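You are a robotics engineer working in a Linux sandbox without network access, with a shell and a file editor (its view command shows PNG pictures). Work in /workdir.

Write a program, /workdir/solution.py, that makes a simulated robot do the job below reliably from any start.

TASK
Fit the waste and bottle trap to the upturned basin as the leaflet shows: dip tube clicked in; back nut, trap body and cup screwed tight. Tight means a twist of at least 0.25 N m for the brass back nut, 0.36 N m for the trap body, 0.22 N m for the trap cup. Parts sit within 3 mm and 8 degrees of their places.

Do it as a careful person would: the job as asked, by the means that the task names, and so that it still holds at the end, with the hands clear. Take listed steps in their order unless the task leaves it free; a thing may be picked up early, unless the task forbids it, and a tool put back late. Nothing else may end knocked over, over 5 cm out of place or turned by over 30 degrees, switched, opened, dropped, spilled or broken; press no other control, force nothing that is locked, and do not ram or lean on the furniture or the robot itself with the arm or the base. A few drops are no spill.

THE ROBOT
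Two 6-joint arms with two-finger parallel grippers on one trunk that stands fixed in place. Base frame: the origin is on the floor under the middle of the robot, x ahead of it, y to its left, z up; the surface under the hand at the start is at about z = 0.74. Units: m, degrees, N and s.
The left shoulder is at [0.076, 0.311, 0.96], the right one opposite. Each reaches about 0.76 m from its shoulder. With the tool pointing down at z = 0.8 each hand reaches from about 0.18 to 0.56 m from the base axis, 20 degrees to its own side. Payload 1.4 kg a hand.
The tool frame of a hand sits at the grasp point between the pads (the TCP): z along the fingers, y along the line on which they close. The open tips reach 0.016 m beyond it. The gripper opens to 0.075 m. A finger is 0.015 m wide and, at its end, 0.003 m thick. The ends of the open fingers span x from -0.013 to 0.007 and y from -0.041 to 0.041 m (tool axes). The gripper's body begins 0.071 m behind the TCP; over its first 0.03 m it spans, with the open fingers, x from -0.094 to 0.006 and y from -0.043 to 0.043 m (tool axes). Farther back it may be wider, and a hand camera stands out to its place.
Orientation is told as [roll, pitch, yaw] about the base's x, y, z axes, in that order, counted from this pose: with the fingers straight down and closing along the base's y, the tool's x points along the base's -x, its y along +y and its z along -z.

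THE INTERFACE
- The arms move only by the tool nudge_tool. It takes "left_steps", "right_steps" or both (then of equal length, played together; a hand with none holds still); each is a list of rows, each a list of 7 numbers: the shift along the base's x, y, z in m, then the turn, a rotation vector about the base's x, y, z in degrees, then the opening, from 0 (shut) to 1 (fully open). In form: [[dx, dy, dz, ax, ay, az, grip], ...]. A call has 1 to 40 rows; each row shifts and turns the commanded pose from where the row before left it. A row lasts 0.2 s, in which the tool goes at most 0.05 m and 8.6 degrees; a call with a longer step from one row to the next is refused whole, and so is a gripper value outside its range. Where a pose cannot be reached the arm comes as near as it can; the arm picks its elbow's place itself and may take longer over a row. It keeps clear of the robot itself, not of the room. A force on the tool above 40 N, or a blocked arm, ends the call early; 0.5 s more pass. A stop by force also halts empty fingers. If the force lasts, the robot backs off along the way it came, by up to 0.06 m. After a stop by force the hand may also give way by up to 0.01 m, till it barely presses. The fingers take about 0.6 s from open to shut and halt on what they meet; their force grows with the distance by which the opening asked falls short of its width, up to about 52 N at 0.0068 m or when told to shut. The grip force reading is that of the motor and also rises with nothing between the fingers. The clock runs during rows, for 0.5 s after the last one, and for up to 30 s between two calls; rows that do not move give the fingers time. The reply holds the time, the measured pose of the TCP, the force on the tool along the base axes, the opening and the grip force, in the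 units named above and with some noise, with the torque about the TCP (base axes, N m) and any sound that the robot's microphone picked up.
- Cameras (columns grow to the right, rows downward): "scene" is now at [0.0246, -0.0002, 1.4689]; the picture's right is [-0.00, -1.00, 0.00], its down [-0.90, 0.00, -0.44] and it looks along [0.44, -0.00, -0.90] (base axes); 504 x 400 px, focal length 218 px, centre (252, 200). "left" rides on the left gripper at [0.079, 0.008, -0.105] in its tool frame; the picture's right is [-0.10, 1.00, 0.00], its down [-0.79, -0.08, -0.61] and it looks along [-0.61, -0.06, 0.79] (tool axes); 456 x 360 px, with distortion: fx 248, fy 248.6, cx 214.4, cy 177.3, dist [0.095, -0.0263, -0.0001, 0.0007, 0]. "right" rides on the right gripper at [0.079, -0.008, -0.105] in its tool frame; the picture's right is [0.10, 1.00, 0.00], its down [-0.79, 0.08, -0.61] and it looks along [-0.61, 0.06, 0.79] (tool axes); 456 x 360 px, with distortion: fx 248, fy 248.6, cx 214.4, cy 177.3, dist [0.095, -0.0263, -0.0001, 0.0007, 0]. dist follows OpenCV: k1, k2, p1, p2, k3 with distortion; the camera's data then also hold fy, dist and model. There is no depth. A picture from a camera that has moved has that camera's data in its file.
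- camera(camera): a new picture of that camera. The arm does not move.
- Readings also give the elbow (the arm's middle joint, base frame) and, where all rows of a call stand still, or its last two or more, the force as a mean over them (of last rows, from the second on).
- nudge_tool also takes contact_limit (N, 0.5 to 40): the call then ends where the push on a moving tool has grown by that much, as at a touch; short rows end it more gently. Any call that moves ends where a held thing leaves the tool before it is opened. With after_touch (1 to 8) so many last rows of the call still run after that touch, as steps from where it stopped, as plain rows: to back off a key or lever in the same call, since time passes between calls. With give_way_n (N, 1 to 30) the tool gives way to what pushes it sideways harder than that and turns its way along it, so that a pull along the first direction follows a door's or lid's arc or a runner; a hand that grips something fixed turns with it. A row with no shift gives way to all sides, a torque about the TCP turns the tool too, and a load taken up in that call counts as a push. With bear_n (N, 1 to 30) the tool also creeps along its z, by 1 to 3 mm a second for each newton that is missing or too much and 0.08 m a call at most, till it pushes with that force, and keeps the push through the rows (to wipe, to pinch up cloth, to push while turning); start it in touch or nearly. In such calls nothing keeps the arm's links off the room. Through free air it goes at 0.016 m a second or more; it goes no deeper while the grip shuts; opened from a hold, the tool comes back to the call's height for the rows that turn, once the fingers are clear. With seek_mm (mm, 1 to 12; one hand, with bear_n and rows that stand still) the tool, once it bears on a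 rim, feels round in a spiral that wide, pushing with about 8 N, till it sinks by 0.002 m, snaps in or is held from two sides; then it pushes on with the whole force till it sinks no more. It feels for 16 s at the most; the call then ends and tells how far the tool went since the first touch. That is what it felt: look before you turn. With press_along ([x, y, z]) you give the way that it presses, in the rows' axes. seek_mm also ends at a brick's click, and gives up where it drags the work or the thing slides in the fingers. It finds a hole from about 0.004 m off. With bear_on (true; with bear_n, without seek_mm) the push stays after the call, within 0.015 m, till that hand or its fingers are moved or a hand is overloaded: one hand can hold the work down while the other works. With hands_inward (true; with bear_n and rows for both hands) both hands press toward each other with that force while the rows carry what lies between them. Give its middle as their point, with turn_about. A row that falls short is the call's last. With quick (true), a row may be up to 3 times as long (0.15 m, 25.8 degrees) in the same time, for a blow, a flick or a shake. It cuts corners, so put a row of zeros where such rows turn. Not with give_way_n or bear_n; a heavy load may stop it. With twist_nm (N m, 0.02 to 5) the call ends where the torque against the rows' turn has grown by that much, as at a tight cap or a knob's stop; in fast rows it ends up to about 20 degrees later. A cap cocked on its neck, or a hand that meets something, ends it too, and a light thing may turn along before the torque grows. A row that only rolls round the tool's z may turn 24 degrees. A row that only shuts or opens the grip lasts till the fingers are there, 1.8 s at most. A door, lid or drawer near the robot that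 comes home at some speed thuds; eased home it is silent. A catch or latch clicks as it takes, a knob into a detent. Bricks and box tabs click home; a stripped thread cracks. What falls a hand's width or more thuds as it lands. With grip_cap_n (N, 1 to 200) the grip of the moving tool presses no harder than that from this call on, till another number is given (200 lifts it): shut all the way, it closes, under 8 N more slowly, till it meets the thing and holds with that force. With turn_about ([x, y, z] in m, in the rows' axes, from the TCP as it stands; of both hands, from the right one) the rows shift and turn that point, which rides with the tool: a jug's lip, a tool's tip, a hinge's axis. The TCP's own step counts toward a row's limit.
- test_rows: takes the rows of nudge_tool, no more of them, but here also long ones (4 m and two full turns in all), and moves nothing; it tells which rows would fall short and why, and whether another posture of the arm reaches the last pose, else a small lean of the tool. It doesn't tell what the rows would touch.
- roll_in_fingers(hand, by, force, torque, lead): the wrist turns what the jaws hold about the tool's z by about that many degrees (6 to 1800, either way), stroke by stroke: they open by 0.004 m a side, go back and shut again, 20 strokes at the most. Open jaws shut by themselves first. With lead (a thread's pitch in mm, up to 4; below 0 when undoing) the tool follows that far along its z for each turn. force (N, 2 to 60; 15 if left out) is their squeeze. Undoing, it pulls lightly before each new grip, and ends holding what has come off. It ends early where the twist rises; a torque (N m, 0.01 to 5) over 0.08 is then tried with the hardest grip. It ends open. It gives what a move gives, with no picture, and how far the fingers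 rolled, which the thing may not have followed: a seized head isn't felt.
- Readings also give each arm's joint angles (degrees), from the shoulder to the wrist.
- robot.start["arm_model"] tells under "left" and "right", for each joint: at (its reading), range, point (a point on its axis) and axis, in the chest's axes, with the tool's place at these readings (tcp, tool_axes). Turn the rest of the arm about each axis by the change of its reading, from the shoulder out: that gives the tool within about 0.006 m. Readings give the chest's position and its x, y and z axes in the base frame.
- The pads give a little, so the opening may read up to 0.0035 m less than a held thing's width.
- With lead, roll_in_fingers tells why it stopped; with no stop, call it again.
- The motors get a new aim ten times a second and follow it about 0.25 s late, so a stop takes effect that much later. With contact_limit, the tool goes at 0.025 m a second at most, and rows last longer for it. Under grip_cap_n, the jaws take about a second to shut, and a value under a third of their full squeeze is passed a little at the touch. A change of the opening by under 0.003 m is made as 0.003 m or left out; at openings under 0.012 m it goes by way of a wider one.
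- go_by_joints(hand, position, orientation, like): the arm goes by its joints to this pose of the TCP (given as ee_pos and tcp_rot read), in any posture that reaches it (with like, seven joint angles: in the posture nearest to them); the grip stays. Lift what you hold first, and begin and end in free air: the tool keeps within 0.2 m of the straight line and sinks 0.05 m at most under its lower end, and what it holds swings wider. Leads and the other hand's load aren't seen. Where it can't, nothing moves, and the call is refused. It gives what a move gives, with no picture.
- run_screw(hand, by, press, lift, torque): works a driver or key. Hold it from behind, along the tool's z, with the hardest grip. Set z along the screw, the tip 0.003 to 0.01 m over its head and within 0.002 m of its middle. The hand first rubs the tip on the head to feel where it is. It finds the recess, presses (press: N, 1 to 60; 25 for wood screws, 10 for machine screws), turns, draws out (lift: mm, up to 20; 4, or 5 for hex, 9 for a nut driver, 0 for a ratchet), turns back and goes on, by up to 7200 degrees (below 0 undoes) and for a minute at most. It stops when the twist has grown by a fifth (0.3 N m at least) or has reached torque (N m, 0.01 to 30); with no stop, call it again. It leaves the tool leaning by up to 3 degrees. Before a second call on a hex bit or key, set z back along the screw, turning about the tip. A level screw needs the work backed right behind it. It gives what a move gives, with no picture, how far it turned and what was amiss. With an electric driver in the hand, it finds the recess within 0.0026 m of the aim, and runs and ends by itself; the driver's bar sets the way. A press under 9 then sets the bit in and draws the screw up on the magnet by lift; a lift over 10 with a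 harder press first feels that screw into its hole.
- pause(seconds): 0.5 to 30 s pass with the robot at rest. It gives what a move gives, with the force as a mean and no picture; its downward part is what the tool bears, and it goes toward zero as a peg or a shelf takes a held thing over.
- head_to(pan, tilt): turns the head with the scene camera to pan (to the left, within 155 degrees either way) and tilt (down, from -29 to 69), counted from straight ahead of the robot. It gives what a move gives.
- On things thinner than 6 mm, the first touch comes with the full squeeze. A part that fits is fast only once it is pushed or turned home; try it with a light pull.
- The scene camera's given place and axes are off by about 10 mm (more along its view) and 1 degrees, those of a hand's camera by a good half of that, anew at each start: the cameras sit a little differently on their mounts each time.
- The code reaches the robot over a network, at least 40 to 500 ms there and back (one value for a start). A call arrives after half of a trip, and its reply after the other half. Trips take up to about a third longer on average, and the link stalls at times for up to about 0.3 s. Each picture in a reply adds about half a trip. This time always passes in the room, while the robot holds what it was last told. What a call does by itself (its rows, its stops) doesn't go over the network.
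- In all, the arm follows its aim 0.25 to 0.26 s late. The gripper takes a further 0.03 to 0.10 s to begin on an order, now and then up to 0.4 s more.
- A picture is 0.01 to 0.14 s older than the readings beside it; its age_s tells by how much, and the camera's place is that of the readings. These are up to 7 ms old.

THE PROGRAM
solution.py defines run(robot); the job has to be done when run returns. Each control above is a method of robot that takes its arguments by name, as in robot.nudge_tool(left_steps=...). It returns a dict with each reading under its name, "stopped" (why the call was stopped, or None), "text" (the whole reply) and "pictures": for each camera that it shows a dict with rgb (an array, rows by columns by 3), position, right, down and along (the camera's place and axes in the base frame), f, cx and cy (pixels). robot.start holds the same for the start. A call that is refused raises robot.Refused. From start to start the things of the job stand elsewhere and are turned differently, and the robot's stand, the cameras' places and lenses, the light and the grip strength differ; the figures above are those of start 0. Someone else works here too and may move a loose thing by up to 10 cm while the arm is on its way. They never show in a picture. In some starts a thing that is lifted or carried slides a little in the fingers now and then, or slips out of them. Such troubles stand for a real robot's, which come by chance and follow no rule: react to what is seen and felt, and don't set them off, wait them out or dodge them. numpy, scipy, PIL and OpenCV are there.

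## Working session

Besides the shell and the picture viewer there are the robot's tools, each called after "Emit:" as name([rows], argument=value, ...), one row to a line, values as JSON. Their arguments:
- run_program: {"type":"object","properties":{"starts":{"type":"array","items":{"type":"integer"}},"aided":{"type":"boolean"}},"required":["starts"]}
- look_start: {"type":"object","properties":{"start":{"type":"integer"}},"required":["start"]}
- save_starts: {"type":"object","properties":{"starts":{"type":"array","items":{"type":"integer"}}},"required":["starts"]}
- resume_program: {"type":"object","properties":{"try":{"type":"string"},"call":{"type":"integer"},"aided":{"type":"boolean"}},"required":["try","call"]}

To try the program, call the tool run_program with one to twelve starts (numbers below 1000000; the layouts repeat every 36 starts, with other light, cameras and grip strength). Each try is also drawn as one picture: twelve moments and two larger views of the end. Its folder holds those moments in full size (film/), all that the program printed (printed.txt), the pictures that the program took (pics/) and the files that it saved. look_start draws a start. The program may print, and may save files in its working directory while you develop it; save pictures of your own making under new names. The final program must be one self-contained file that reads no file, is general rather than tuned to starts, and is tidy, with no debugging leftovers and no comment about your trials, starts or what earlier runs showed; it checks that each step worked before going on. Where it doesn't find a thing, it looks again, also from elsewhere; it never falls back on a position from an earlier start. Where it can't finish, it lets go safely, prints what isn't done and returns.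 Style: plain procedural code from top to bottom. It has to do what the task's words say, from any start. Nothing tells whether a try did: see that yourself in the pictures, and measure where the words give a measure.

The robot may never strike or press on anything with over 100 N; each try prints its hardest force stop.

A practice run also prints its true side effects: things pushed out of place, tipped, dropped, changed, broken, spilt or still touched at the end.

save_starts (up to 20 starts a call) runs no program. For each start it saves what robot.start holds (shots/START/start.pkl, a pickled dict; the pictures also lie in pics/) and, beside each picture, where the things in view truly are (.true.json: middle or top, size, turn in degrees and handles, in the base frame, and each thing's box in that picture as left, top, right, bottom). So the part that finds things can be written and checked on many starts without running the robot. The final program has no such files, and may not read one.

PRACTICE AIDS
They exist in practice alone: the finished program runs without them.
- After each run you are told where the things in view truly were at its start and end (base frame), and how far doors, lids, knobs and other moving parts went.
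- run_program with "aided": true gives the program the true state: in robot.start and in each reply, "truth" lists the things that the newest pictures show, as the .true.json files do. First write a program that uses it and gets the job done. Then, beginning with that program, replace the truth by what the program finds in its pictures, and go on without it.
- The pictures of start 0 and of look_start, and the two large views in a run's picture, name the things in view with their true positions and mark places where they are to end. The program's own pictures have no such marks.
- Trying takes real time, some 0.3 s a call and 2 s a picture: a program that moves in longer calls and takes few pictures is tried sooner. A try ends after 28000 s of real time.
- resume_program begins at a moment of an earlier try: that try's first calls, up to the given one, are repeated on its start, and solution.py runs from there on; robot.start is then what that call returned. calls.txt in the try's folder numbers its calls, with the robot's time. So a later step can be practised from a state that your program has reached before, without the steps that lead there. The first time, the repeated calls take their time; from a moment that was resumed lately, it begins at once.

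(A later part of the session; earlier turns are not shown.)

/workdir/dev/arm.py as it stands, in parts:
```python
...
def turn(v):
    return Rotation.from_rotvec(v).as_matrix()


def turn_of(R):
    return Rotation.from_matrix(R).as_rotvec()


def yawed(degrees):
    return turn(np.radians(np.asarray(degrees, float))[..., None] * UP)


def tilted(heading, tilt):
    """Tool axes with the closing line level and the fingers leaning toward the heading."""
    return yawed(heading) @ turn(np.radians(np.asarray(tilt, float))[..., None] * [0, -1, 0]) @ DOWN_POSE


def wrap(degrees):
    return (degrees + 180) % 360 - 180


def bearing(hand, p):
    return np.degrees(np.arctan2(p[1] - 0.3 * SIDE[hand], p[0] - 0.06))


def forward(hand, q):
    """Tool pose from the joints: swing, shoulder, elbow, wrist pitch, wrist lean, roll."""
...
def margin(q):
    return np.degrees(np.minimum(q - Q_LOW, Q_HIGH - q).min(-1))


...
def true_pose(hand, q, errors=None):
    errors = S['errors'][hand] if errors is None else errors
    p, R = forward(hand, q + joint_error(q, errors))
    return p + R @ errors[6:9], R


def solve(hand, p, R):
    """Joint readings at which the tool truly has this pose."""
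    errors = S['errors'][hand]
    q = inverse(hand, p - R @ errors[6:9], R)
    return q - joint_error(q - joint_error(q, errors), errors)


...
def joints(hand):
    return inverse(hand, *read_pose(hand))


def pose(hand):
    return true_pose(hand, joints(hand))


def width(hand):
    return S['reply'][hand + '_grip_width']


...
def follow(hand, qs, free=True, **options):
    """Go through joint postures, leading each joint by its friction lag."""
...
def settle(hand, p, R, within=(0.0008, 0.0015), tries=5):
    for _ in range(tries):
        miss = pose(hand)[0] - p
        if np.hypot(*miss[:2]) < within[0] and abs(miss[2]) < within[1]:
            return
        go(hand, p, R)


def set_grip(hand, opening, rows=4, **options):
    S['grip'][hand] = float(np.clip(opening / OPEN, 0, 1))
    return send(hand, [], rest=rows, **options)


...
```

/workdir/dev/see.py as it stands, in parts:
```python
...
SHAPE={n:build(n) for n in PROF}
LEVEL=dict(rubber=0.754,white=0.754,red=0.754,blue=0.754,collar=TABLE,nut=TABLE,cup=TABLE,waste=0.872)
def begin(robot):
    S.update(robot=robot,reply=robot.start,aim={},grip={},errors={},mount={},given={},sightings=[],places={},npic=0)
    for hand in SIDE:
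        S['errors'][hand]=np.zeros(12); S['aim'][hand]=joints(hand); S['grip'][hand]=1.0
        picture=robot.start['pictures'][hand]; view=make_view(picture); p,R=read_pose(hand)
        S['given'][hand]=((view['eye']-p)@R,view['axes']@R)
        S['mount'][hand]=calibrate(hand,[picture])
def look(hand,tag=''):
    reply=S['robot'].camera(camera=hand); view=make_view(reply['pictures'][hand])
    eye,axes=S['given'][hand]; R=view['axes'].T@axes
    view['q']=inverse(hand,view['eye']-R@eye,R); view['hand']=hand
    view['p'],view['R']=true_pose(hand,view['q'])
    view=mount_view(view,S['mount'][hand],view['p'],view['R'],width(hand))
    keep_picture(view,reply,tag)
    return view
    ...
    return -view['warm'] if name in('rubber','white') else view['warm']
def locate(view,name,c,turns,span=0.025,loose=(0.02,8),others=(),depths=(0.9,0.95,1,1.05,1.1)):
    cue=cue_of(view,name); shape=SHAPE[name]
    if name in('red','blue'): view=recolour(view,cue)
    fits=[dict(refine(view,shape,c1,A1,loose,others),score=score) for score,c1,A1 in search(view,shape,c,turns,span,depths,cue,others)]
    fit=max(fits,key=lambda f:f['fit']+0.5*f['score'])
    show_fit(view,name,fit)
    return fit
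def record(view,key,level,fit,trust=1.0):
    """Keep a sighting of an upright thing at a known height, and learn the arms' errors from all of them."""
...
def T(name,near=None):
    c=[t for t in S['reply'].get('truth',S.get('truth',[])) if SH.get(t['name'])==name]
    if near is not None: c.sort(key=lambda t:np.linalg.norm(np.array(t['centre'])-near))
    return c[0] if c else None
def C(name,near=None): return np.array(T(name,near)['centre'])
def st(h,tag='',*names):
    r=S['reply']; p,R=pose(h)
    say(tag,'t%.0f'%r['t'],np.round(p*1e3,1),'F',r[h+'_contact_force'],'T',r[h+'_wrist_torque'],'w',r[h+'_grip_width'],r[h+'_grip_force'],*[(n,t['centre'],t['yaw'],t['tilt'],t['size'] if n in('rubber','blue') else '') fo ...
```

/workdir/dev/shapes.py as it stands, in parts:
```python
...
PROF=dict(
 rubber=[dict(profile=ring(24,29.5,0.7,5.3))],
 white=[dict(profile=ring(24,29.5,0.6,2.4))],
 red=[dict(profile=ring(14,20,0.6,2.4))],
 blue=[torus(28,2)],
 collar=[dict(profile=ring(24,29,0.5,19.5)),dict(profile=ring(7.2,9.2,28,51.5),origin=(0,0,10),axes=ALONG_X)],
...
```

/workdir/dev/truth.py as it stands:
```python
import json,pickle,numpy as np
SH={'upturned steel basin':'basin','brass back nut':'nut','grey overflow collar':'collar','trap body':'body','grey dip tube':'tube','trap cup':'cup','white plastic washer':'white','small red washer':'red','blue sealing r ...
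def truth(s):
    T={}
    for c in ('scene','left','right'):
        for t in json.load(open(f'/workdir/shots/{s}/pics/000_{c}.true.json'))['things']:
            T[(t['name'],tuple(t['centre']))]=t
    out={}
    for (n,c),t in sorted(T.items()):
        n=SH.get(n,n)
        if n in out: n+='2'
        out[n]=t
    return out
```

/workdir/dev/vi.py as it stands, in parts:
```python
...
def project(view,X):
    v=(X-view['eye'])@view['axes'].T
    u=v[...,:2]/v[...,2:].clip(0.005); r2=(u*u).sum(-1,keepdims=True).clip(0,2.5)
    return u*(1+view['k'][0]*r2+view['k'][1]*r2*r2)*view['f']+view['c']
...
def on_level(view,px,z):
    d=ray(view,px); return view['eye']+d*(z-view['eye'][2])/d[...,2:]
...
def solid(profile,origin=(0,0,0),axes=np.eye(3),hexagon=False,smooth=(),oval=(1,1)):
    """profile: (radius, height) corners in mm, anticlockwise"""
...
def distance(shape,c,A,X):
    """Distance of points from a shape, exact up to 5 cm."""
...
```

```bash
cd /workdir; cat > dev/plan.py <<'E'
from see import *

# ---------------------------------------------------------------- room for the hand

BLADE = [(16, -6, 7, 3), (12, -8, 7, 3), (8, -12, 7, 3.5), (0, -19, 7, 4.5), (-8, -24, 7, 5.5), (-16, -29, 7, 6.5),
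         (-30, -38, 8, 11), (-44, -50, 9, 15), (-58, -62, 10, 18)]
BALLS = [(x, y, z, 14) for x in (-80, -56, -32, -8) for y in (-32, -11, 11, 32) for z in (-85, -100)] + \
        [(-44, 0, -125, 45), (-44, 0, -166, 45), (30, 0, -112, 18), (58, 0, -118, 20), (86, 0, -114, 30)]


def hand_points(opening):
    """Points on the fingers and balls that fill the gripper and its camera: x, y, z, radius."""
    blade = [(x, s * (opening * 500 + y), z, 0) for z, x0, x1, thick in BLADE
             for x in np.linspace(x0, x1, 4) for y in (0, thick) for s in (1, -1)]
    return np.array(blade + BALLS) / 1000


def in_room(points, p, R):
    return p[..., None, :] + np.einsum('...ij,nj->...ni', R, points[:, :3])


def gap_to_ground(X):
    """Distance from the table, the washer board and its rails."""
    gap = X[..., 2] - TABLE
    if 'board' in S:
        c, A = S['board']
        L = abs((X - c) @ A)
        for across, along, top in ((L[..., 1] - 0.092, L[..., 0] - 0.125, 0.006),
                                   (abs(abs(L[..., 1] - 0.046) - 0.011) - 0.0028, L[..., 0] - 0.125, 0.014)):
            gap = np.minimum(gap, np.maximum(np.maximum(across, along), X[..., 2] - TABLE - top))
    return gap


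def gap_to_things(X, skip=()):
    gap = np.full(X.shape[:-1], 0.05)
    low, high = X.reshape(-1, 3).min(0), X.reshape(-1, 3).max(0)
    for key, (c, A) in S['things'].items():
        size = 0.19 if key == 'basin' else 0.13
        if key not in skip and (c > low - size).all() and (c < high + size).all():
            gap = np.minimum(gap, distance(SHAPE[kind(key)], c, A, X))
    return gap


def clear_of_trunk(hand, q):
    p, R = forward(hand, q)
    camera, body = p + R @ [0.085, 0, -0.115], p + R @ [-0.044, 0, -0.1]
    return ~(((camera[..., 0] < 0.19) & (camera[..., 2] < 0.865)) | ((camera[..., 0] < 0.125) & (camera[..., 2] < 1.05))
             | ((body[..., 0] < 0.24) & (body[..., 2] < 0.91)) | (-SIDE[hand] * q[..., 0] > np.radians(62)))


def ease(hand, p, R):
    """Degrees of joint travel in hand at a pose; below zero where it cannot be taken."""
    q = solve(hand, p, R)
    return np.where(clear_of_trunk(hand, q), margin(q), np.minimum(margin(q), -1))


def load_points(hand):
    """The hand, with balls that fill what it holds."""
    points = hand_points(width(hand))
    if hand in S['held']:
        key, c, A = S['held'][hand]
        balls = [np.r_[c + A @ (s['origin'] + s['axes'] @ [r * np.cos(a), r * np.sin(a), z]), 0.002]
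                 for s in SHAPE[kind(key)] for r in [s['P'][:, 0].max()] for a in np.arange(8) * np.pi / 4
                 for z in np.linspace(s['P'][:, 1].min(), s['P'][:, 1].max(), 3)]
        points = np.vstack([points, balls])
    return points


def room(hand, qs, points):
    X = in_room(points, *true_pose(hand, qs))
    gap = (np.minimum(gap_to_things(X), gap_to_ground(X).clip(None, 0.05)) - points[:, 3])
    return np.where(gap + points[:, 3] > 0.049, 0.05, gap).min(-1)


def travel(hand, q1):
    """Swing to a posture, over everything that stands in the way."""
    if hand != S.get('busy'):
        if S.get('busy'):
            rest = S.pop('busy')
            S['busy'] = rest
            travel(rest, np.radians([65 * SIDE[rest], -10, 100, 80, 90, 0]))
        S['busy'] = hand
    q0, points, best = joints(hand), load_points(hand), (-np.inf, None)
    for lift in (0, 6, 12, 20, 30, 42, 56):
        up = np.radians([0, -lift, 0, 0, 0, 0])
        a, b = np.maximum(q0 + up, np.minimum(q0, -0.6)), np.maximum(q1 + up, np.minimum(q1, -0.6))
        corners = [q0, np.r_[q0[0], a[1], q0[2:]], np.r_[q1[0], b[1], q1[2:]], q1]
        legs = [np.linspace(u, v, int(np.degrees(abs(v - u).max()) / 2) + 2) for u, v in zip(corners, corners[1:])]
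        qs = np.vstack(legs)
        gaps = room(hand, qs, points)
        way = np.degrees(np.r_[0, np.cumsum(abs(np.diff(qs, axis=0)).max(1))])
        need = np.minimum(0.03, np.minimum(gaps[0] + way * 0.001, gaps[-1] + (way[-1] - way) * 0.001) - 0.002)
        score = min((gaps - need).min(), 0) - 0.002 * (~clear_of_trunk(hand, qs)).sum() - lift * 1e-6
        if score > best[0]:
            best = score, np.vstack([np.vstack([leg[3::3], leg[-1:]]) for leg in legs if abs(leg[0] - leg[-1]).max() > 1e-4] or [q1])
        if score > -1e-4:
            break
    if best[0] < -0.003: say('   travel score', round(best[0], 4))
    return follow(hand, best[1])


def move_to(hand, p, R):
    return travel(hand, solve(hand, p, R))
E
python - <<'E'
s=open('/workdir/dev/see.py').read()
s=s.replace("def begin(robot):","def kind(key): return key.split()[-1]\ndef begin(robot):").replace("places={},","places={},things={},held={},")
s=s.replace("others=(),depths=(0.9,0.95,1,1.05,1.1)):","others=(),depths=(0.9,0.95,1,1.05,1.1),shape=None):").replace("shape=SHAPE[name]\n","shape=shape or SHAPE[name]\n")
open('/workdir/dev/see.py','w').write(s)
E
cat > dev/e2.py <<'E'
from plan import *
from truth import truth
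import os
def things_from_truth(noise=0.0):
    s=int(os.getcwd().split('start')[-1])%36; T0=truth(s); th=S['things']
    for t in S['reply']['truth']:
        n=SH.get(t['name'])
        if n and n!='rubber': T0[n]=t
    rub=sorted([T0[k]['centre'] for k in('rubber','rubber2') if k in T0],key=lambda c:c[1])
    for k,c in zip(('first rubber','second rubber'),rub): th[k]=(np.r_[c[:2],0.754],np.eye(3))
    for n,t in T0.items():
        c=np.array(t['centre']); A=yawed(t['yaw'])
        if n in('white','red','blue','nut','cup'): th[n]=(np.r_[c[:2],LEVEL[n]],A)
        if n=='collar': th[n]=(np.r_[c[:2],TABLE]-A[:,0]*0.0115,A)
        if n=='basin': th['basin']=th['waste']=(np.r_[c[:2],0.872],np.eye(3))
    A=yawed(T0['white']['yaw']); S['board']=(np.r_[th['white'][0][:2],TABLE]+A[:,1]*0.046,A)
    S['busy']='right'
    return T0
# kind: width across the jaws, height of the pinch, opening that holds it (soft rings) or grip force
GRIP=dict(rubber=(0.059,0.003,0.048),white=(0.059,0.0015,15),red=(0.04,0.0015,0.032),blue=(0.06,0.002,0.049),
  collar=(0.058,0.012,20),nut=(0.053,0.0075,20),cup=(0.06,0.028,20),body=(0.05,0.065,30),tube=(0.032,0.068,20))
def tip_depth(tilt):
    t=np.radians(tilt); return 0.0165*np.cos(t)+0.0068*abs(np.sin(t))
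def pinch_pose(point,heading,tilt,under):
    """Tool pose that has the point between the blades, with the tips that far under it."""
    R=tilted(heading,tilt); t=np.radians(tilt); x=0.0055*np.sin(t)
    z=(tip_depth(tilt)-under-x*np.sin(t))/np.cos(t)
    return point-R[...,0]*x[...,None]-R[...,2]*z[...,None],R
def choose_ring_grasp(hand,key,heights):
    c,A=S['things'][key]; name=kind(key); w=S['things']['waste'][0]
    H,Tl,U=[g.ravel() for g in np.meshgrid(np.arange(-180,180,5.),np.arange(-10,51,5.),[0.0065,0.0035,0.0005])]
    p,R=pinch_pose(c+UP*GRIP[name][1],H,Tl,U+GRIP[name][1])
    e=np.minimum(ease(hand,p,R),ease(hand,p+UP*0.05,R)); ok=e>2; H,Tl,U,p,R,e=[v[ok] for v in(H,Tl,U,p,R,e)]
    there=np.min([ease(hand,*pinch_pose(w+UP*z,bearing(hand,w)+0*Tl,Tl,U)) for z in heights],0)
    ground,near=[],[]
    for o in (min(OPEN,GRIP[name][0]+0.016),GRIP[name][0]-0.005,GRIP[name][0]-0.011):
        pts=hand_points(o); X=in_room(pts,p,R)
        flat=X.copy(); flat[...,2]-=0.001; side=[gap_to_ground(flat+d)-pts[:,3] for d in np.array([[.002,0,0],[-.002,0,0],[0,.002,0],[0,-.002,0]])]
        ground.append(np.min(side,(0,2))); near.append((gap_to_things(X,[key])-pts[:,3]*0.9).min(1))
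    ground=np.min(ground,0); near=np.min(near,0)
    cost=abs(Tl-12)*0.1+(12-e).clip(0)*0.5+(10-there).clip(0)*1.0+(0.0065-U)*900+(-ground).clip(0)*5000+(0.005-near).clip(0)*3000+abs(wrap(H-bearing(hand,c)))*0.01
    k=cost.argmin(); say('  grasp',key,hand,'head',H[k],'tilt',Tl[k],'under',U[k],'ease %.0f %.0f ground %.4f near %.3f cost %.1f'%(e[k],there[k],ground[k],near[k],cost[k]))
    return H[k],Tl[k],U[k]+GRIP[name][1]
def sight(hand,key,span=0.025):
    c,A=S['things'][key]; name=kind(key); v=look(hand,key); f=locate(v,name,c,[A]+([A@yawed(30)] if name=='nut' else []),span)
    if f['fit']>0.55:
        c1=record(v,key,LEVEL[name],f); p,R=true_pose(hand,v['q']); M=R@v['R'].T
        c=p+M@(f['c']-v['p']); x=(M@f['A'])[:,0]; S['things'][key]=(c,yawed(np.degrees(np.arctan2(x[1],x[0]))))
    say('  sight',v['n'],key,'%.2f'%f['fit'],((f['c']-c)*1e3).round(1),np.degrees(f['A'][:2,2]).round(1),(c*1e3).round(1))
    return f
def survey(hand,key):
    for a,t,z in ((0,10,0.08),(50,30,0.06),(-50,30,0.06),(0,40,0.05)):
        c=S['things'][key][0]+UP*z
        for dt in (0,10,-10,20,-20,30):
            R=tilted(bearing(hand,c)+a,min(t+dt,48))
            if ease(hand,c,R)>4: move_to(hand,c,R); sight(hand,key); break
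def squeeze(hand,name):
    hold=GRIP[name][2]
    if hold<1: set_grip(hand,hold,grip_cap_n=200)
    else:
        set_grip(hand,GRIP[name][0]+0.004,2,grip_cap_n=200); set_grip(hand,0,7,grip_cap_n=hold)
def held_shape(hand,name):
    if GRIP[name][2]>1: return SHAPE[name]
    k=min(1,(width(hand)+0.0005)/GRIP[name][0]); return [solid(**dict(PROF[name][0],oval=(1+0.35*(1-k),k)))]
def check_held(hand,v=None,others=()):
    key,c,A=S['held'][hand]; name=kind(key); v=v or look(hand,'held')
    f=locate(v,name,v['p']+v['R']@c,[v['R']@A],0.006,(0.004,4),others,(0.98,1,1.02),held_shape(hand,name))
    c1,A1=(f['c']-v['p'])@v['R'],v['R'].T@f['A']
    say('  held',v['n'],'%.2f'%f['fit'],(c1*1e3).round(1),'moved',((c1-c)*1e3).round(1),np.degrees(turn_of(A1@A.T)).round(1),'w',width(hand))
    if f['fit']>0.4: S['held'][hand]=(key,c1,A1)
    return f
def descend(hand,p,R,above=0.01):
    go(hand,p+UP*above,R,step=0.006)
    if np.hypot(*(pose(hand)[0]-p)[:2])>0.001: go(hand,p+UP*above*0.7,R)
    go(hand,p,R,step=0.004,free=False)
def pick(hand,key,heading,tilt,under):
    name=kind(key); at=lambda:pinch_pose(S['things'][key][0]+UP*GRIP[name][1],heading,np.float64(tilt),under)
    p,R=at(); S['grip'][hand]=min(1,(GRIP[name][0]+0.016)/OPEN); move_to(hand,p+UP*0.05,R); sight(hand,key)
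    p,R=at(); go(hand,p+UP*0.024,R); sight(hand,key)
    p,R=at(); descend(hand,p,R); p1,R1=pose(hand); say('  at',((p1-p)*1e3).round(1),S['reply'][hand+'_contact_force'])
    squeeze(hand,name); c,A=S['things'].pop(key)
    if name not in('collar','nut','body'): A=yawed(heading)
    c=(c-p1)@R1; c[1]=0; S['held'][hand]=(key,c,R1.T@A)
    go(hand,p+UP*0.04,R,step=0.008); return check_held(hand)
def tool_for(hand,c,heading):
    key,c0,A0=S['held'][hand]; up=A0[:,2]; R=tilted(heading,np.degrees(np.arctan2(-up[0],-up[2]))); R=turn(np.cross(R@up,UP))@R
    return c-R@c0,R
def see_waste(hand,tag='waste'):
    v=look(hand,tag); c=S['things']['waste'][0]; f=locate(v,'waste',c,[np.eye(3)],0.02,(0.02,0.3))
    c=on_level(v,project(v,f['c']),0.872); say('  waste',v['n'],'%.2f'%f['fit'],(f['c']*1e3).round(1),(c*1e3).round(1))
    S['things']['waste']=S['things']['basin']=(c,np.eye(3)); return v,f
E
cat > solution.py <<'E'
import sys; sys.path.insert(0,'/workdir/dev')
from e2 import *
def run(robot):
    begin(robot); things_from_truth(); h='left'
    survey(h,'white'); bt=C('basin') if T('basin') else None
    for key,off in (('first rubber',0),('white',0),('second rubber',0)):
        g=choose_ring_grasp(h,key,(0.01,-0.05)); name=kind(key)
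        w=S['things']['waste'][0]; az=bearing(h,w)
        move_to(h,w+UP*0.03,tilted(az,g[1])); see_waste(h); w=S['things']['waste'][0]
        pick(h,key,*g)
        p,R=tool_for(h,w+UP*0.012,az); move_to(h,p,R); check_held(h)
        p,R=tool_for(h,w+UP*0.003,az); go(h,p,R); settle(h,p,R); check_held(h); st(h,'over',name,'basin')
        if name=='white':
            for z in (-0.01,-0.025,-0.045):
                go(h,p+UP*z,R,step=0.004,free=False); look(h); st(h,z,name)
        else:
            go(h,p-UP*0.004,R,step=0.004,free=False); set_grip(h,0.052); go(h,p-UP*0.015,R,step=0.004,free=False); look(h); st(h,'low',name)
        set_grip(h,OPEN); del S['held'][h]; go(h,w+UP*0.03,R); look(h); st(h,'end',name)
        if key!='second rubber':
          for a,t,z in((0,10,0.01),(50,20,0.02),(-50,20,0.02),(0,35,0.01),(40,45,0.0),(-40,45,0.02)):
            R=tilted(az+a,t)
            if ease(h,w+UP*z,R)>3: move_to(h,w+UP*z,R); look(h,'ww')
E
```

```text
(no output)
```

Emit:
run_program(starts=[9], aided=true)

```text
start 9: the program ran to its end; ended at 223 s after 119 calls; force stops 0; side effects: none; picture: runs/020_start9/film.png
truly, at the start (base frame, m): upturned steel basin middle [0.43, 0.09, 0.806], turned -90.0 degrees; thick rubber washer middle [0.361, 0.51, 0.757], turned -112.0 degrees; grey overflow collar middle [0.231, -0.063, 0.75], turned -73.0 degrees; thick rubber washer middle [0.294, 0.343, 0.757], turned -112.0 degrees; white plastic washer middle [0.328, 0.427, 0.755], turned -112.0 degrees; small red washer middle [0.394, 0.346, 0.755], turned -112.0 degrees; blue sealing ring middle [0.432, 0.439, 0.756], turned -112.0 degrees; brass back nut middle [0.305, -0.263, 0.745], turned -67.0 degrees; trap body middle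 [0.441, -0.166, 0.766], turned -44.0 degrees; grey dip tube middle [0.583, -0.237, 0.756], turned 93.0 degrees; trap cup middle [0.639, -0.027, 0.764], turned 130.0 degrees; washer board middle [0.37, 0.41, 0.747], turned -112.0 degrees
truly, at the end (base frame, m): upturned steel basin middle [0.43, 0.09, 0.806], turned -90.0 degrees; grey overflow collar middle [0.231, -0.063, 0.75], turned -73.0 degrees; thick rubber washer middle [0.3, 0.345, 0.757], turned -111.0 degrees; white plastic washer middle [0.43, 0.09, 0.811], turned 169.0 degrees; small red washer middle [0.394, 0.346, 0.755], turned -112.0 degrees; brass back nut middle [0.305, -0.263, 0.745], turned -67.0 degrees; trap body middle [0.441, -0.166, 0.766], turned -44.0 degrees; grey dip tube middle [0.583, -0.237, 0.756], turned 93.0 degrees; trap cup middle [0.639, -0.027, 0.764], turned 130.0 degrees; blue taped plastic pipe middle [0.368, -0.515, 0.792], turned -90.0 degrees; red taped copper pipe middle [0.368, -0.565, 0.792], turned -90.0 degrees; washer board middle [0.37, 0.41, 0.747], turned -112.0 degrees; trap leaflet middle [0.748, 0.273, 0.873], turned -87.0 degrees; grey blanking plug middle [0.368, -0.615, 0.769], turned -90.0 degrees; long copper pipe middle [0.432, -0.515, 0.804], turned -90.0 degrees; long plastic pipe middle [0.432, -0.565, 0.804], turned -90.0 degrees
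```

```bash
cd /workdir; cat runs/020_start9/log.txt | cut -c1-200 | head -50
```

```text
   travel score -0.026
  sight 1 white 0.80 [-4.8  1.1 -1.4] [ 2.1 -0.4] [330.5 425.7 754. ]
   travel score -0.0198
  sight 2 white 0.71 [-1.   0.4 -0. ] [ 0.7 -0.4] [331.6 426.1 754. ]
   travel score -0.008
  sight 3 white 0.73 [ 1.  -0.2  0.4] [-0.7  0.4] [331.1 426.3 754. ]
   travel score -0.026
  sight 4 white 0.62 [0.  0.4 0.1] [ 0.2 -0.8] [331.4 425.5 753.9]
  grasp first rubber left head 40.0 tilt 10.0 under 0.0065 ease 34 28 ground 0.0010 near 0.010 cost 0.5
  waste 5 0.39 [434.6  90.6 875.5] [437.1  88.9 872. ]
  sight 6 first rubber 0.83 [-0.4  0.1 -0.4] [ 0.2 -0.2] [297.2 342.7 753. ]
  sight 7 first rubber 0.81 [ 0.1  0.3 -0.2] [ 0.2 -0.3] [297.1 341.4 753.5]
  at [ 0.5  0.2 -0.1] [1.0, 0.9, 2.6]
  held 8 0.48 [ 6.3  1.  16.6] moved [4.3 1.  5.9] [-1.9  1.3 -0.4] w 0.0484
  held 9 0.26 [12.8  0.8 15.7] moved [ 6.5 -0.3 -0.9] [-1.1  1.3 -0.2] w 0.048
  held 10 0.23 [10.7  1.1 15.5] moved [ 4.4  0.1 -1.1] [ 1.3  1.9 -0. ] w 0.048
over t62 [440.3  85.2 892. ] F [-4.5, 2.0, 0.7] T [0.11, 0.06, 0.05] w 0.048 0.1 ('rubber', [0.3, 0.345, 0.757], -111.0, 0, [0.059, 0.059, 0.006]) ('basin', [0.43, 0.09, 0.806], -90.0, 0, '')
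low t67 [437.7  86.9 876.4] F [-0.5, -0.3, 2.6] T [0.05, 0.05, 0.04] w 0.0519 0.1 ('rubber', [0.3, 0.345, 0.757], -111.0, 0, [0.059, 0.059, 0.006])
end t71 [437.4  89.6 901.2] F [0.7, 0.2, -3.5] T [-0.05, -0.05, -0.05] w 0.0749 0.1 ('rubber', [0.3, 0.345, 0.757], -111.0, 0, [0.059, 0.059, 0.006])
  grasp white left head 50.0 tilt 10.0 under 0.0065 ease 49 27 ground 0.0006 near 0.010 cost 0.5
  waste 19 0.41 [432.3  89.3 876.2] [435.1  87.2 872. ]
   travel score -0.026
  sight 20 white 0.76 [0.2 0.1 0.2] [-0.1  0.1] [330.8 426.6 754.4]
  sight 21 white 0.68 [0.1 0.  0.1] [-0.1  0. ] [331.  425.9 754. ]
  at [-0.8  0.1 -0.5] [-0.5, -0.5, 2.7]
  held 22 0.68 [ 0.7 -0.   9.3] moved [-0.1 -0.  -1.2] [ 0.4 -0.5 -0.1] w 0.0581
  held 23 0.18 [ 5.3 -1.5 12.9] moved [ 4.6 -1.5  3.5] [-1.5  0.1  0.6] w 0.0581
  held 24 0.62 [1.7 0.4 7.8] moved [ 1.   0.4 -1.5] [ 0.1  0.6 -0. ] w 0.0581
over t136 [431.7  87.3 880.4] F [6.3, -3.8, 1.2] T [0.12, 0.06, -0.05] w 0.0581 15.0 ('white', [0.428, 0.09, 0.87], 170.0, 2, '') ('basin', [0.43, 0.09, 0.806], -90.0, 0, '')
-0.01 t138 [434.5  89.5 873.9] F [5.8, -4.0, 0.1] T [0.0, 0.08, 0.05] w 0.0581 15.3 ('white', [0.43, 0.089, 0.864], 169.0, 1, '')
-0.025 t140 [433.   87.  863.1] F [0.2, 0.7, 4.2] T [0.08, 0.09, -0.06] w 0.0581 15.0 ('white', [0.43, 0.089, 0.854], 169.0, 2, '')
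-0.045 t143 [433.4  88.7 839.5] F [0.2, -1.4, 2.2] T [0.07, 0.05, 0.06] w 0.0581 14.9 ('white', [0.43, 0.09, 0.83], 169.0, 2, '')
end t147 [437.1  86.  901.9] F [0.4, -0.3, -2.1] T [-0.05, -0.07, -0.06] w 0.0749 0.0 ('white', [0.43, 0.09, 0.811], 169.0, 0, '')
  grasp second rubber left head 40.0 tilt 10.0 under 0.0065 ease 51 27 ground 0.0010 near 0.010 cost 0.3
  waste 35 0.43 [431.4  89.5 875.9] [434.   87.6 872. ]
  sight 36 second rubber 0.86 [0.4 0.3 0.3] [-0.2 -0.3] [364.7 508.4 754.1]
  sight 37 second rubber 0.80 [0.3 0.3 0.2] [-0.1 -0.5] [364.4 508.  754.1]
  at [-0.7  0.   0.2] [0.0, 0.5, 2.6]
  held 38 0.06 [ 9.3 -3.  12.6] moved [ 8.2 -3.   1.6] [0.8 1.  0.4] w 0.048
  held 39 0.13 [ 6.2  0.8 14.8] moved [5.2 0.8 3.8] [-1.2  2.3 -0.3] w 0.048
  held 40 0.22 [ 5.8  3.  10.2] moved [ 4.8  3.  -0.8] [0.9 1.4 0.1] w 0.048
over t214 [433.9  87.7 887.4] F [5.4, -3.2, 0.6] T [-0.01, 0.06, -0.06] w 0.048 0.1 ('rubber', [0.3, 0.345, 0.757], -111.0, 0, [0.059, 0.059, 0.006]) ('basin', [0.43, 0.09, 0.806], -90.0, 0, '')
low t219 [433.   88.7 870.7] F [0.4, 0.0, 2.9] T [0.03, 0.13, -0.03] w 0.0519 0.2 ('rubber', [0.3, 0.345, 0.757], -111.0, 0, [0.059, 0.059, 0.006])
end t223 [436.7  86.2 901.7] F [-0.5, -0.7, -2.5] T [0.0, -0.09, 0.06] w 0.0749 0.1 ('rubber', [0.3, 0.345, 0.757], -111.0, 0, [0.059, 0.059, 0.006])
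```

```bash
cd /workdir; cat > solution.py <<'E'
import sys; sys.path.insert(0,'/workdir/dev')
from e2 import *
def run(robot):
    begin(robot); things_from_truth(); h='left'
    survey(h,'white')
    for key,o in (('first rubber',0.044),('second rubber',0.038),('red',0.028),('blue',0.044)):
        name=kind(key); GRIP[name]=GRIP[name][:2]+(o,); g=choose_ring_grasp(h,key,(0.01,-0.05)); c=S['things'][key][0]
        pick(h,key,*g); p,R=pose(h); f=lambda:(round(float(pose(h)[0][2]-T(name,p)['centre'][2])*1e3,1),T(name,p)['tilt'])
        out=[f()]; F=S['reply']['left_grip_force']
        for k in range(3):
            go(h,p+UP*0.1,R); go(h,p,R); look(h); out.append(f())
        say('RES',key,o,F,out,S['npic']); go(h,p-UP*0.035,R); set_grip(h,OPEN); del S['held'][h]; go(h,p,R)
E
```

```text
(no output)
```

Emit:
run_program(starts=[9], aided=true)

```text
start 9: the program ran to its end; ended at 166 s after 95 calls; force stops 0; side effects: none; picture: runs/021_start9/film.png
truly, at the start (base frame, m): upturned steel basin middle [0.43, 0.09, 0.806], turned -90.0 degrees; thick rubber washer middle [0.361, 0.51, 0.757], turned -112.0 degrees; grey overflow collar middle [0.231, -0.063, 0.75], turned -73.0 degrees; thick rubber washer middle [0.294, 0.343, 0.757], turned -112.0 degrees; white plastic washer middle [0.328, 0.427, 0.755], turned -112.0 degrees; small red washer middle [0.394, 0.346, 0.755], turned -112.0 degrees; blue sealing ring middle [0.432, 0.439, 0.756], turned -112.0 degrees; brass back nut middle [0.305, -0.263, 0.745], turned -67.0 degrees; trap body middle [0.441, -0.166, 0.766], turned -44.0 degrees; grey dip tube middle [0.583, -0.237, 0.756], turned 93.0 degrees; trap cup middle [0.639, -0.027, 0.764], turned 130.0 degrees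; washer board middle [0.37, 0.41, 0.747], turned -112.0 degrees
truly, at the end (base frame, m): upturned steel basin middle [0.43, 0.09, 0.806], turned -90.0 degrees; thick rubber washer middle [0.409, 0.368, 0.758], turned -174.0 degrees; grey overflow collar middle [0.231, -0.063, 0.75], turned -73.0 degrees; thick rubber washer middle [0.281, 0.351, 0.757], turned -122.0 degrees; white plastic washer middle [0.323, 0.429, 0.755], turned -123.0 degrees; small red washer middle [0.377, 0.335, 0.757], turned -122.0 degrees; blue sealing ring middle [0.435, 0.428, 0.756], turned -145.0 degrees; brass back nut middle [0.305, -0.263, 0.745], turned -67.0 degrees; trap body middle [0.441, -0.166, 0.766], turned -44.0 degrees; grey dip tube middle [0.583, -0.237, 0.756], turned 93.0 degrees; trap cup middle [0.639, -0.027, 0.764], turned 130.0 degrees; washer board middle [0.358, 0.405, 0.747], turned -124.0 degrees; blue taped plastic pipe middle [0.368, -0.515, 0.792], turned -90.0 degrees; red taped copper pipe middle [0.368, -0.565, 0.792], turned -90.0 degrees; trap leaflet middle [0.748, 0.273, 0.873], turned -87.0 degrees; grey blanking plug middle [0.368, -0.615, 0.769], turned -90.0 degrees
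```

```bash
cd /workdir; grep -E 'RES|held|!!' runs/021_start9/log.txt | cut -c1-200 | head -20;  python dev/show.py 020 2 2 90 8r 24r; cp dev/z.png dev/z2.png; python dev/show.py 021 4 2 90 7r 13r 19r 25r; python - <<'E'
import cv2,numpy as np
cv2.imwrite('dev/z.png',np.hstack([cv2.imread('dev/z2.png')[:,:360],cv2.imread('dev/z.png')]))
E
```

```text
  held 7 0.77 [ 1.4 -0.1 12.2] moved [-1.2 -0.1  0.5] [1.1 4.2 1.3] w 0.0445
RES first rubber 0.044 1.6 [(8.0, 1), (7.7, 0), (7.2, 0), (7.7, 0)] 10
   !! t75 stopped in row 3 (left hand): the held thing left the tool; the commanded pose is now the measured one
   !! t76 stopped in row 1 (left hand): the held thing left the tool; the commanded pose is now the measured one
  held 13 0.45 [-3.8  0.7 10.4] moved [-2.8  0.7  0.9] [0.8 0.4 0.1] w 0.0382
   !! t81 stopped in row 8 (left hand): the held thing left the tool; the commanded pose is now the measured one
   !! t91 stopped in row 8 (left hand): the held thing left the tool; the commanded pose is now the measured one
RES second rubber 0.038 3.9 [(7.2, 0), (6.4, 2), (6.6, 2), (7.5, 2)] 16
   !! t93 stopped in row 4 (left hand): the held thing left the tool; the commanded pose is now the measured one
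  held 19 0.05 [ 8.6 -0.  21.1] moved [ 0.9 -0.   0.5] [0.1 0.1 0. ] w 0.0277
RES red 0.028 0.0 [(57.9, 0), (51.0, 0), (51.1, 0), (51.7, 0)] 22
  held 25 0.06 [-0.9 -1.9 14.6] moved [-2.6 -1.9  1.6] [-0.1 -0.2  0. ] w 0.0437
RES blue 0.044 0.0 [(49.1, 0), (45.9, 0), (45.9, 0), (43.3, 0)] 28
```

View /workdir/dev/z.png

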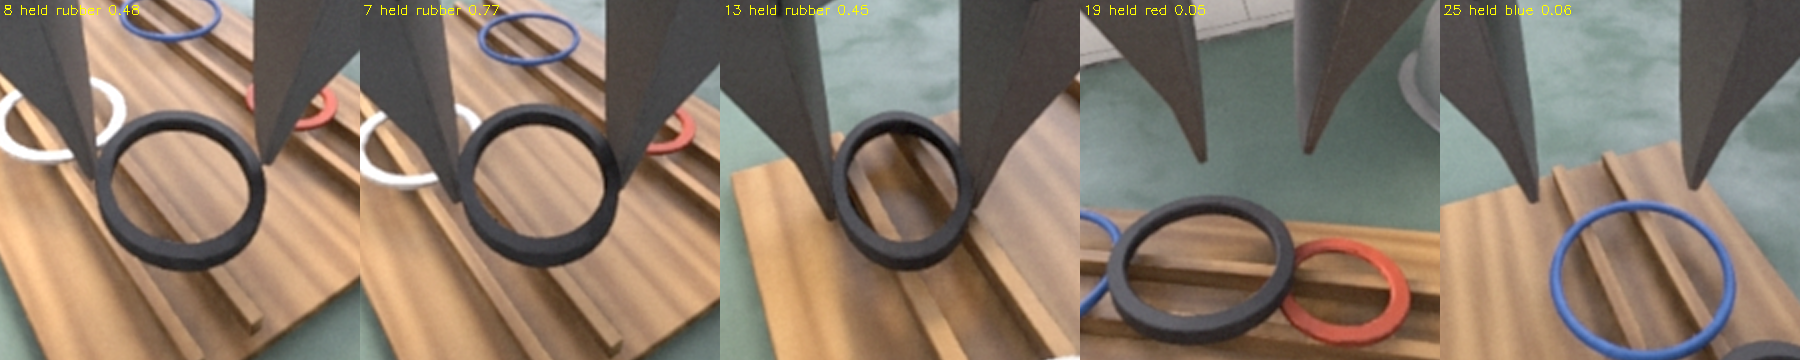

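```bash
cd /workdir; wc -l dev/*.py solution.py; ls runs | tail -5
```

```text
   16 dev/a1.py
   15 dev/a10.py
   14 dev/a11.py
   22 dev/a12.py
   11 dev/a13.py
   21 dev/a14.py
   16 dev/a15.py
   13 dev/a16.py
   13 dev/a2.py
   10 dev/a3.py
   15 dev/a4.py
   23 dev/a5.py
   46 dev/a6.py
   17 dev/a7.py
   41 dev/a8.py
   31 dev/a9.py
  205 dev/arm.py
   16 dev/cat.py
   10 dev/crop.py
   55 dev/dv.py
   55 dev/e1.py
   91 dev/e2.py
   35 dev/ex.py
   30 dev/kin.py
   29 dev/lib0.py
    9 dev/list.py
  108 dev/mo.py
   13 dev/mont.py
  103 dev/plan.py
   72 dev/see.py
   18 dev/shapes.py
   24 dev/show.py
   13 dev/truth.py
  189 dev/vi.py
   12 solution.py
 1411 total
017_start9
018_start9
019_start9
020_start9
021_start9
```

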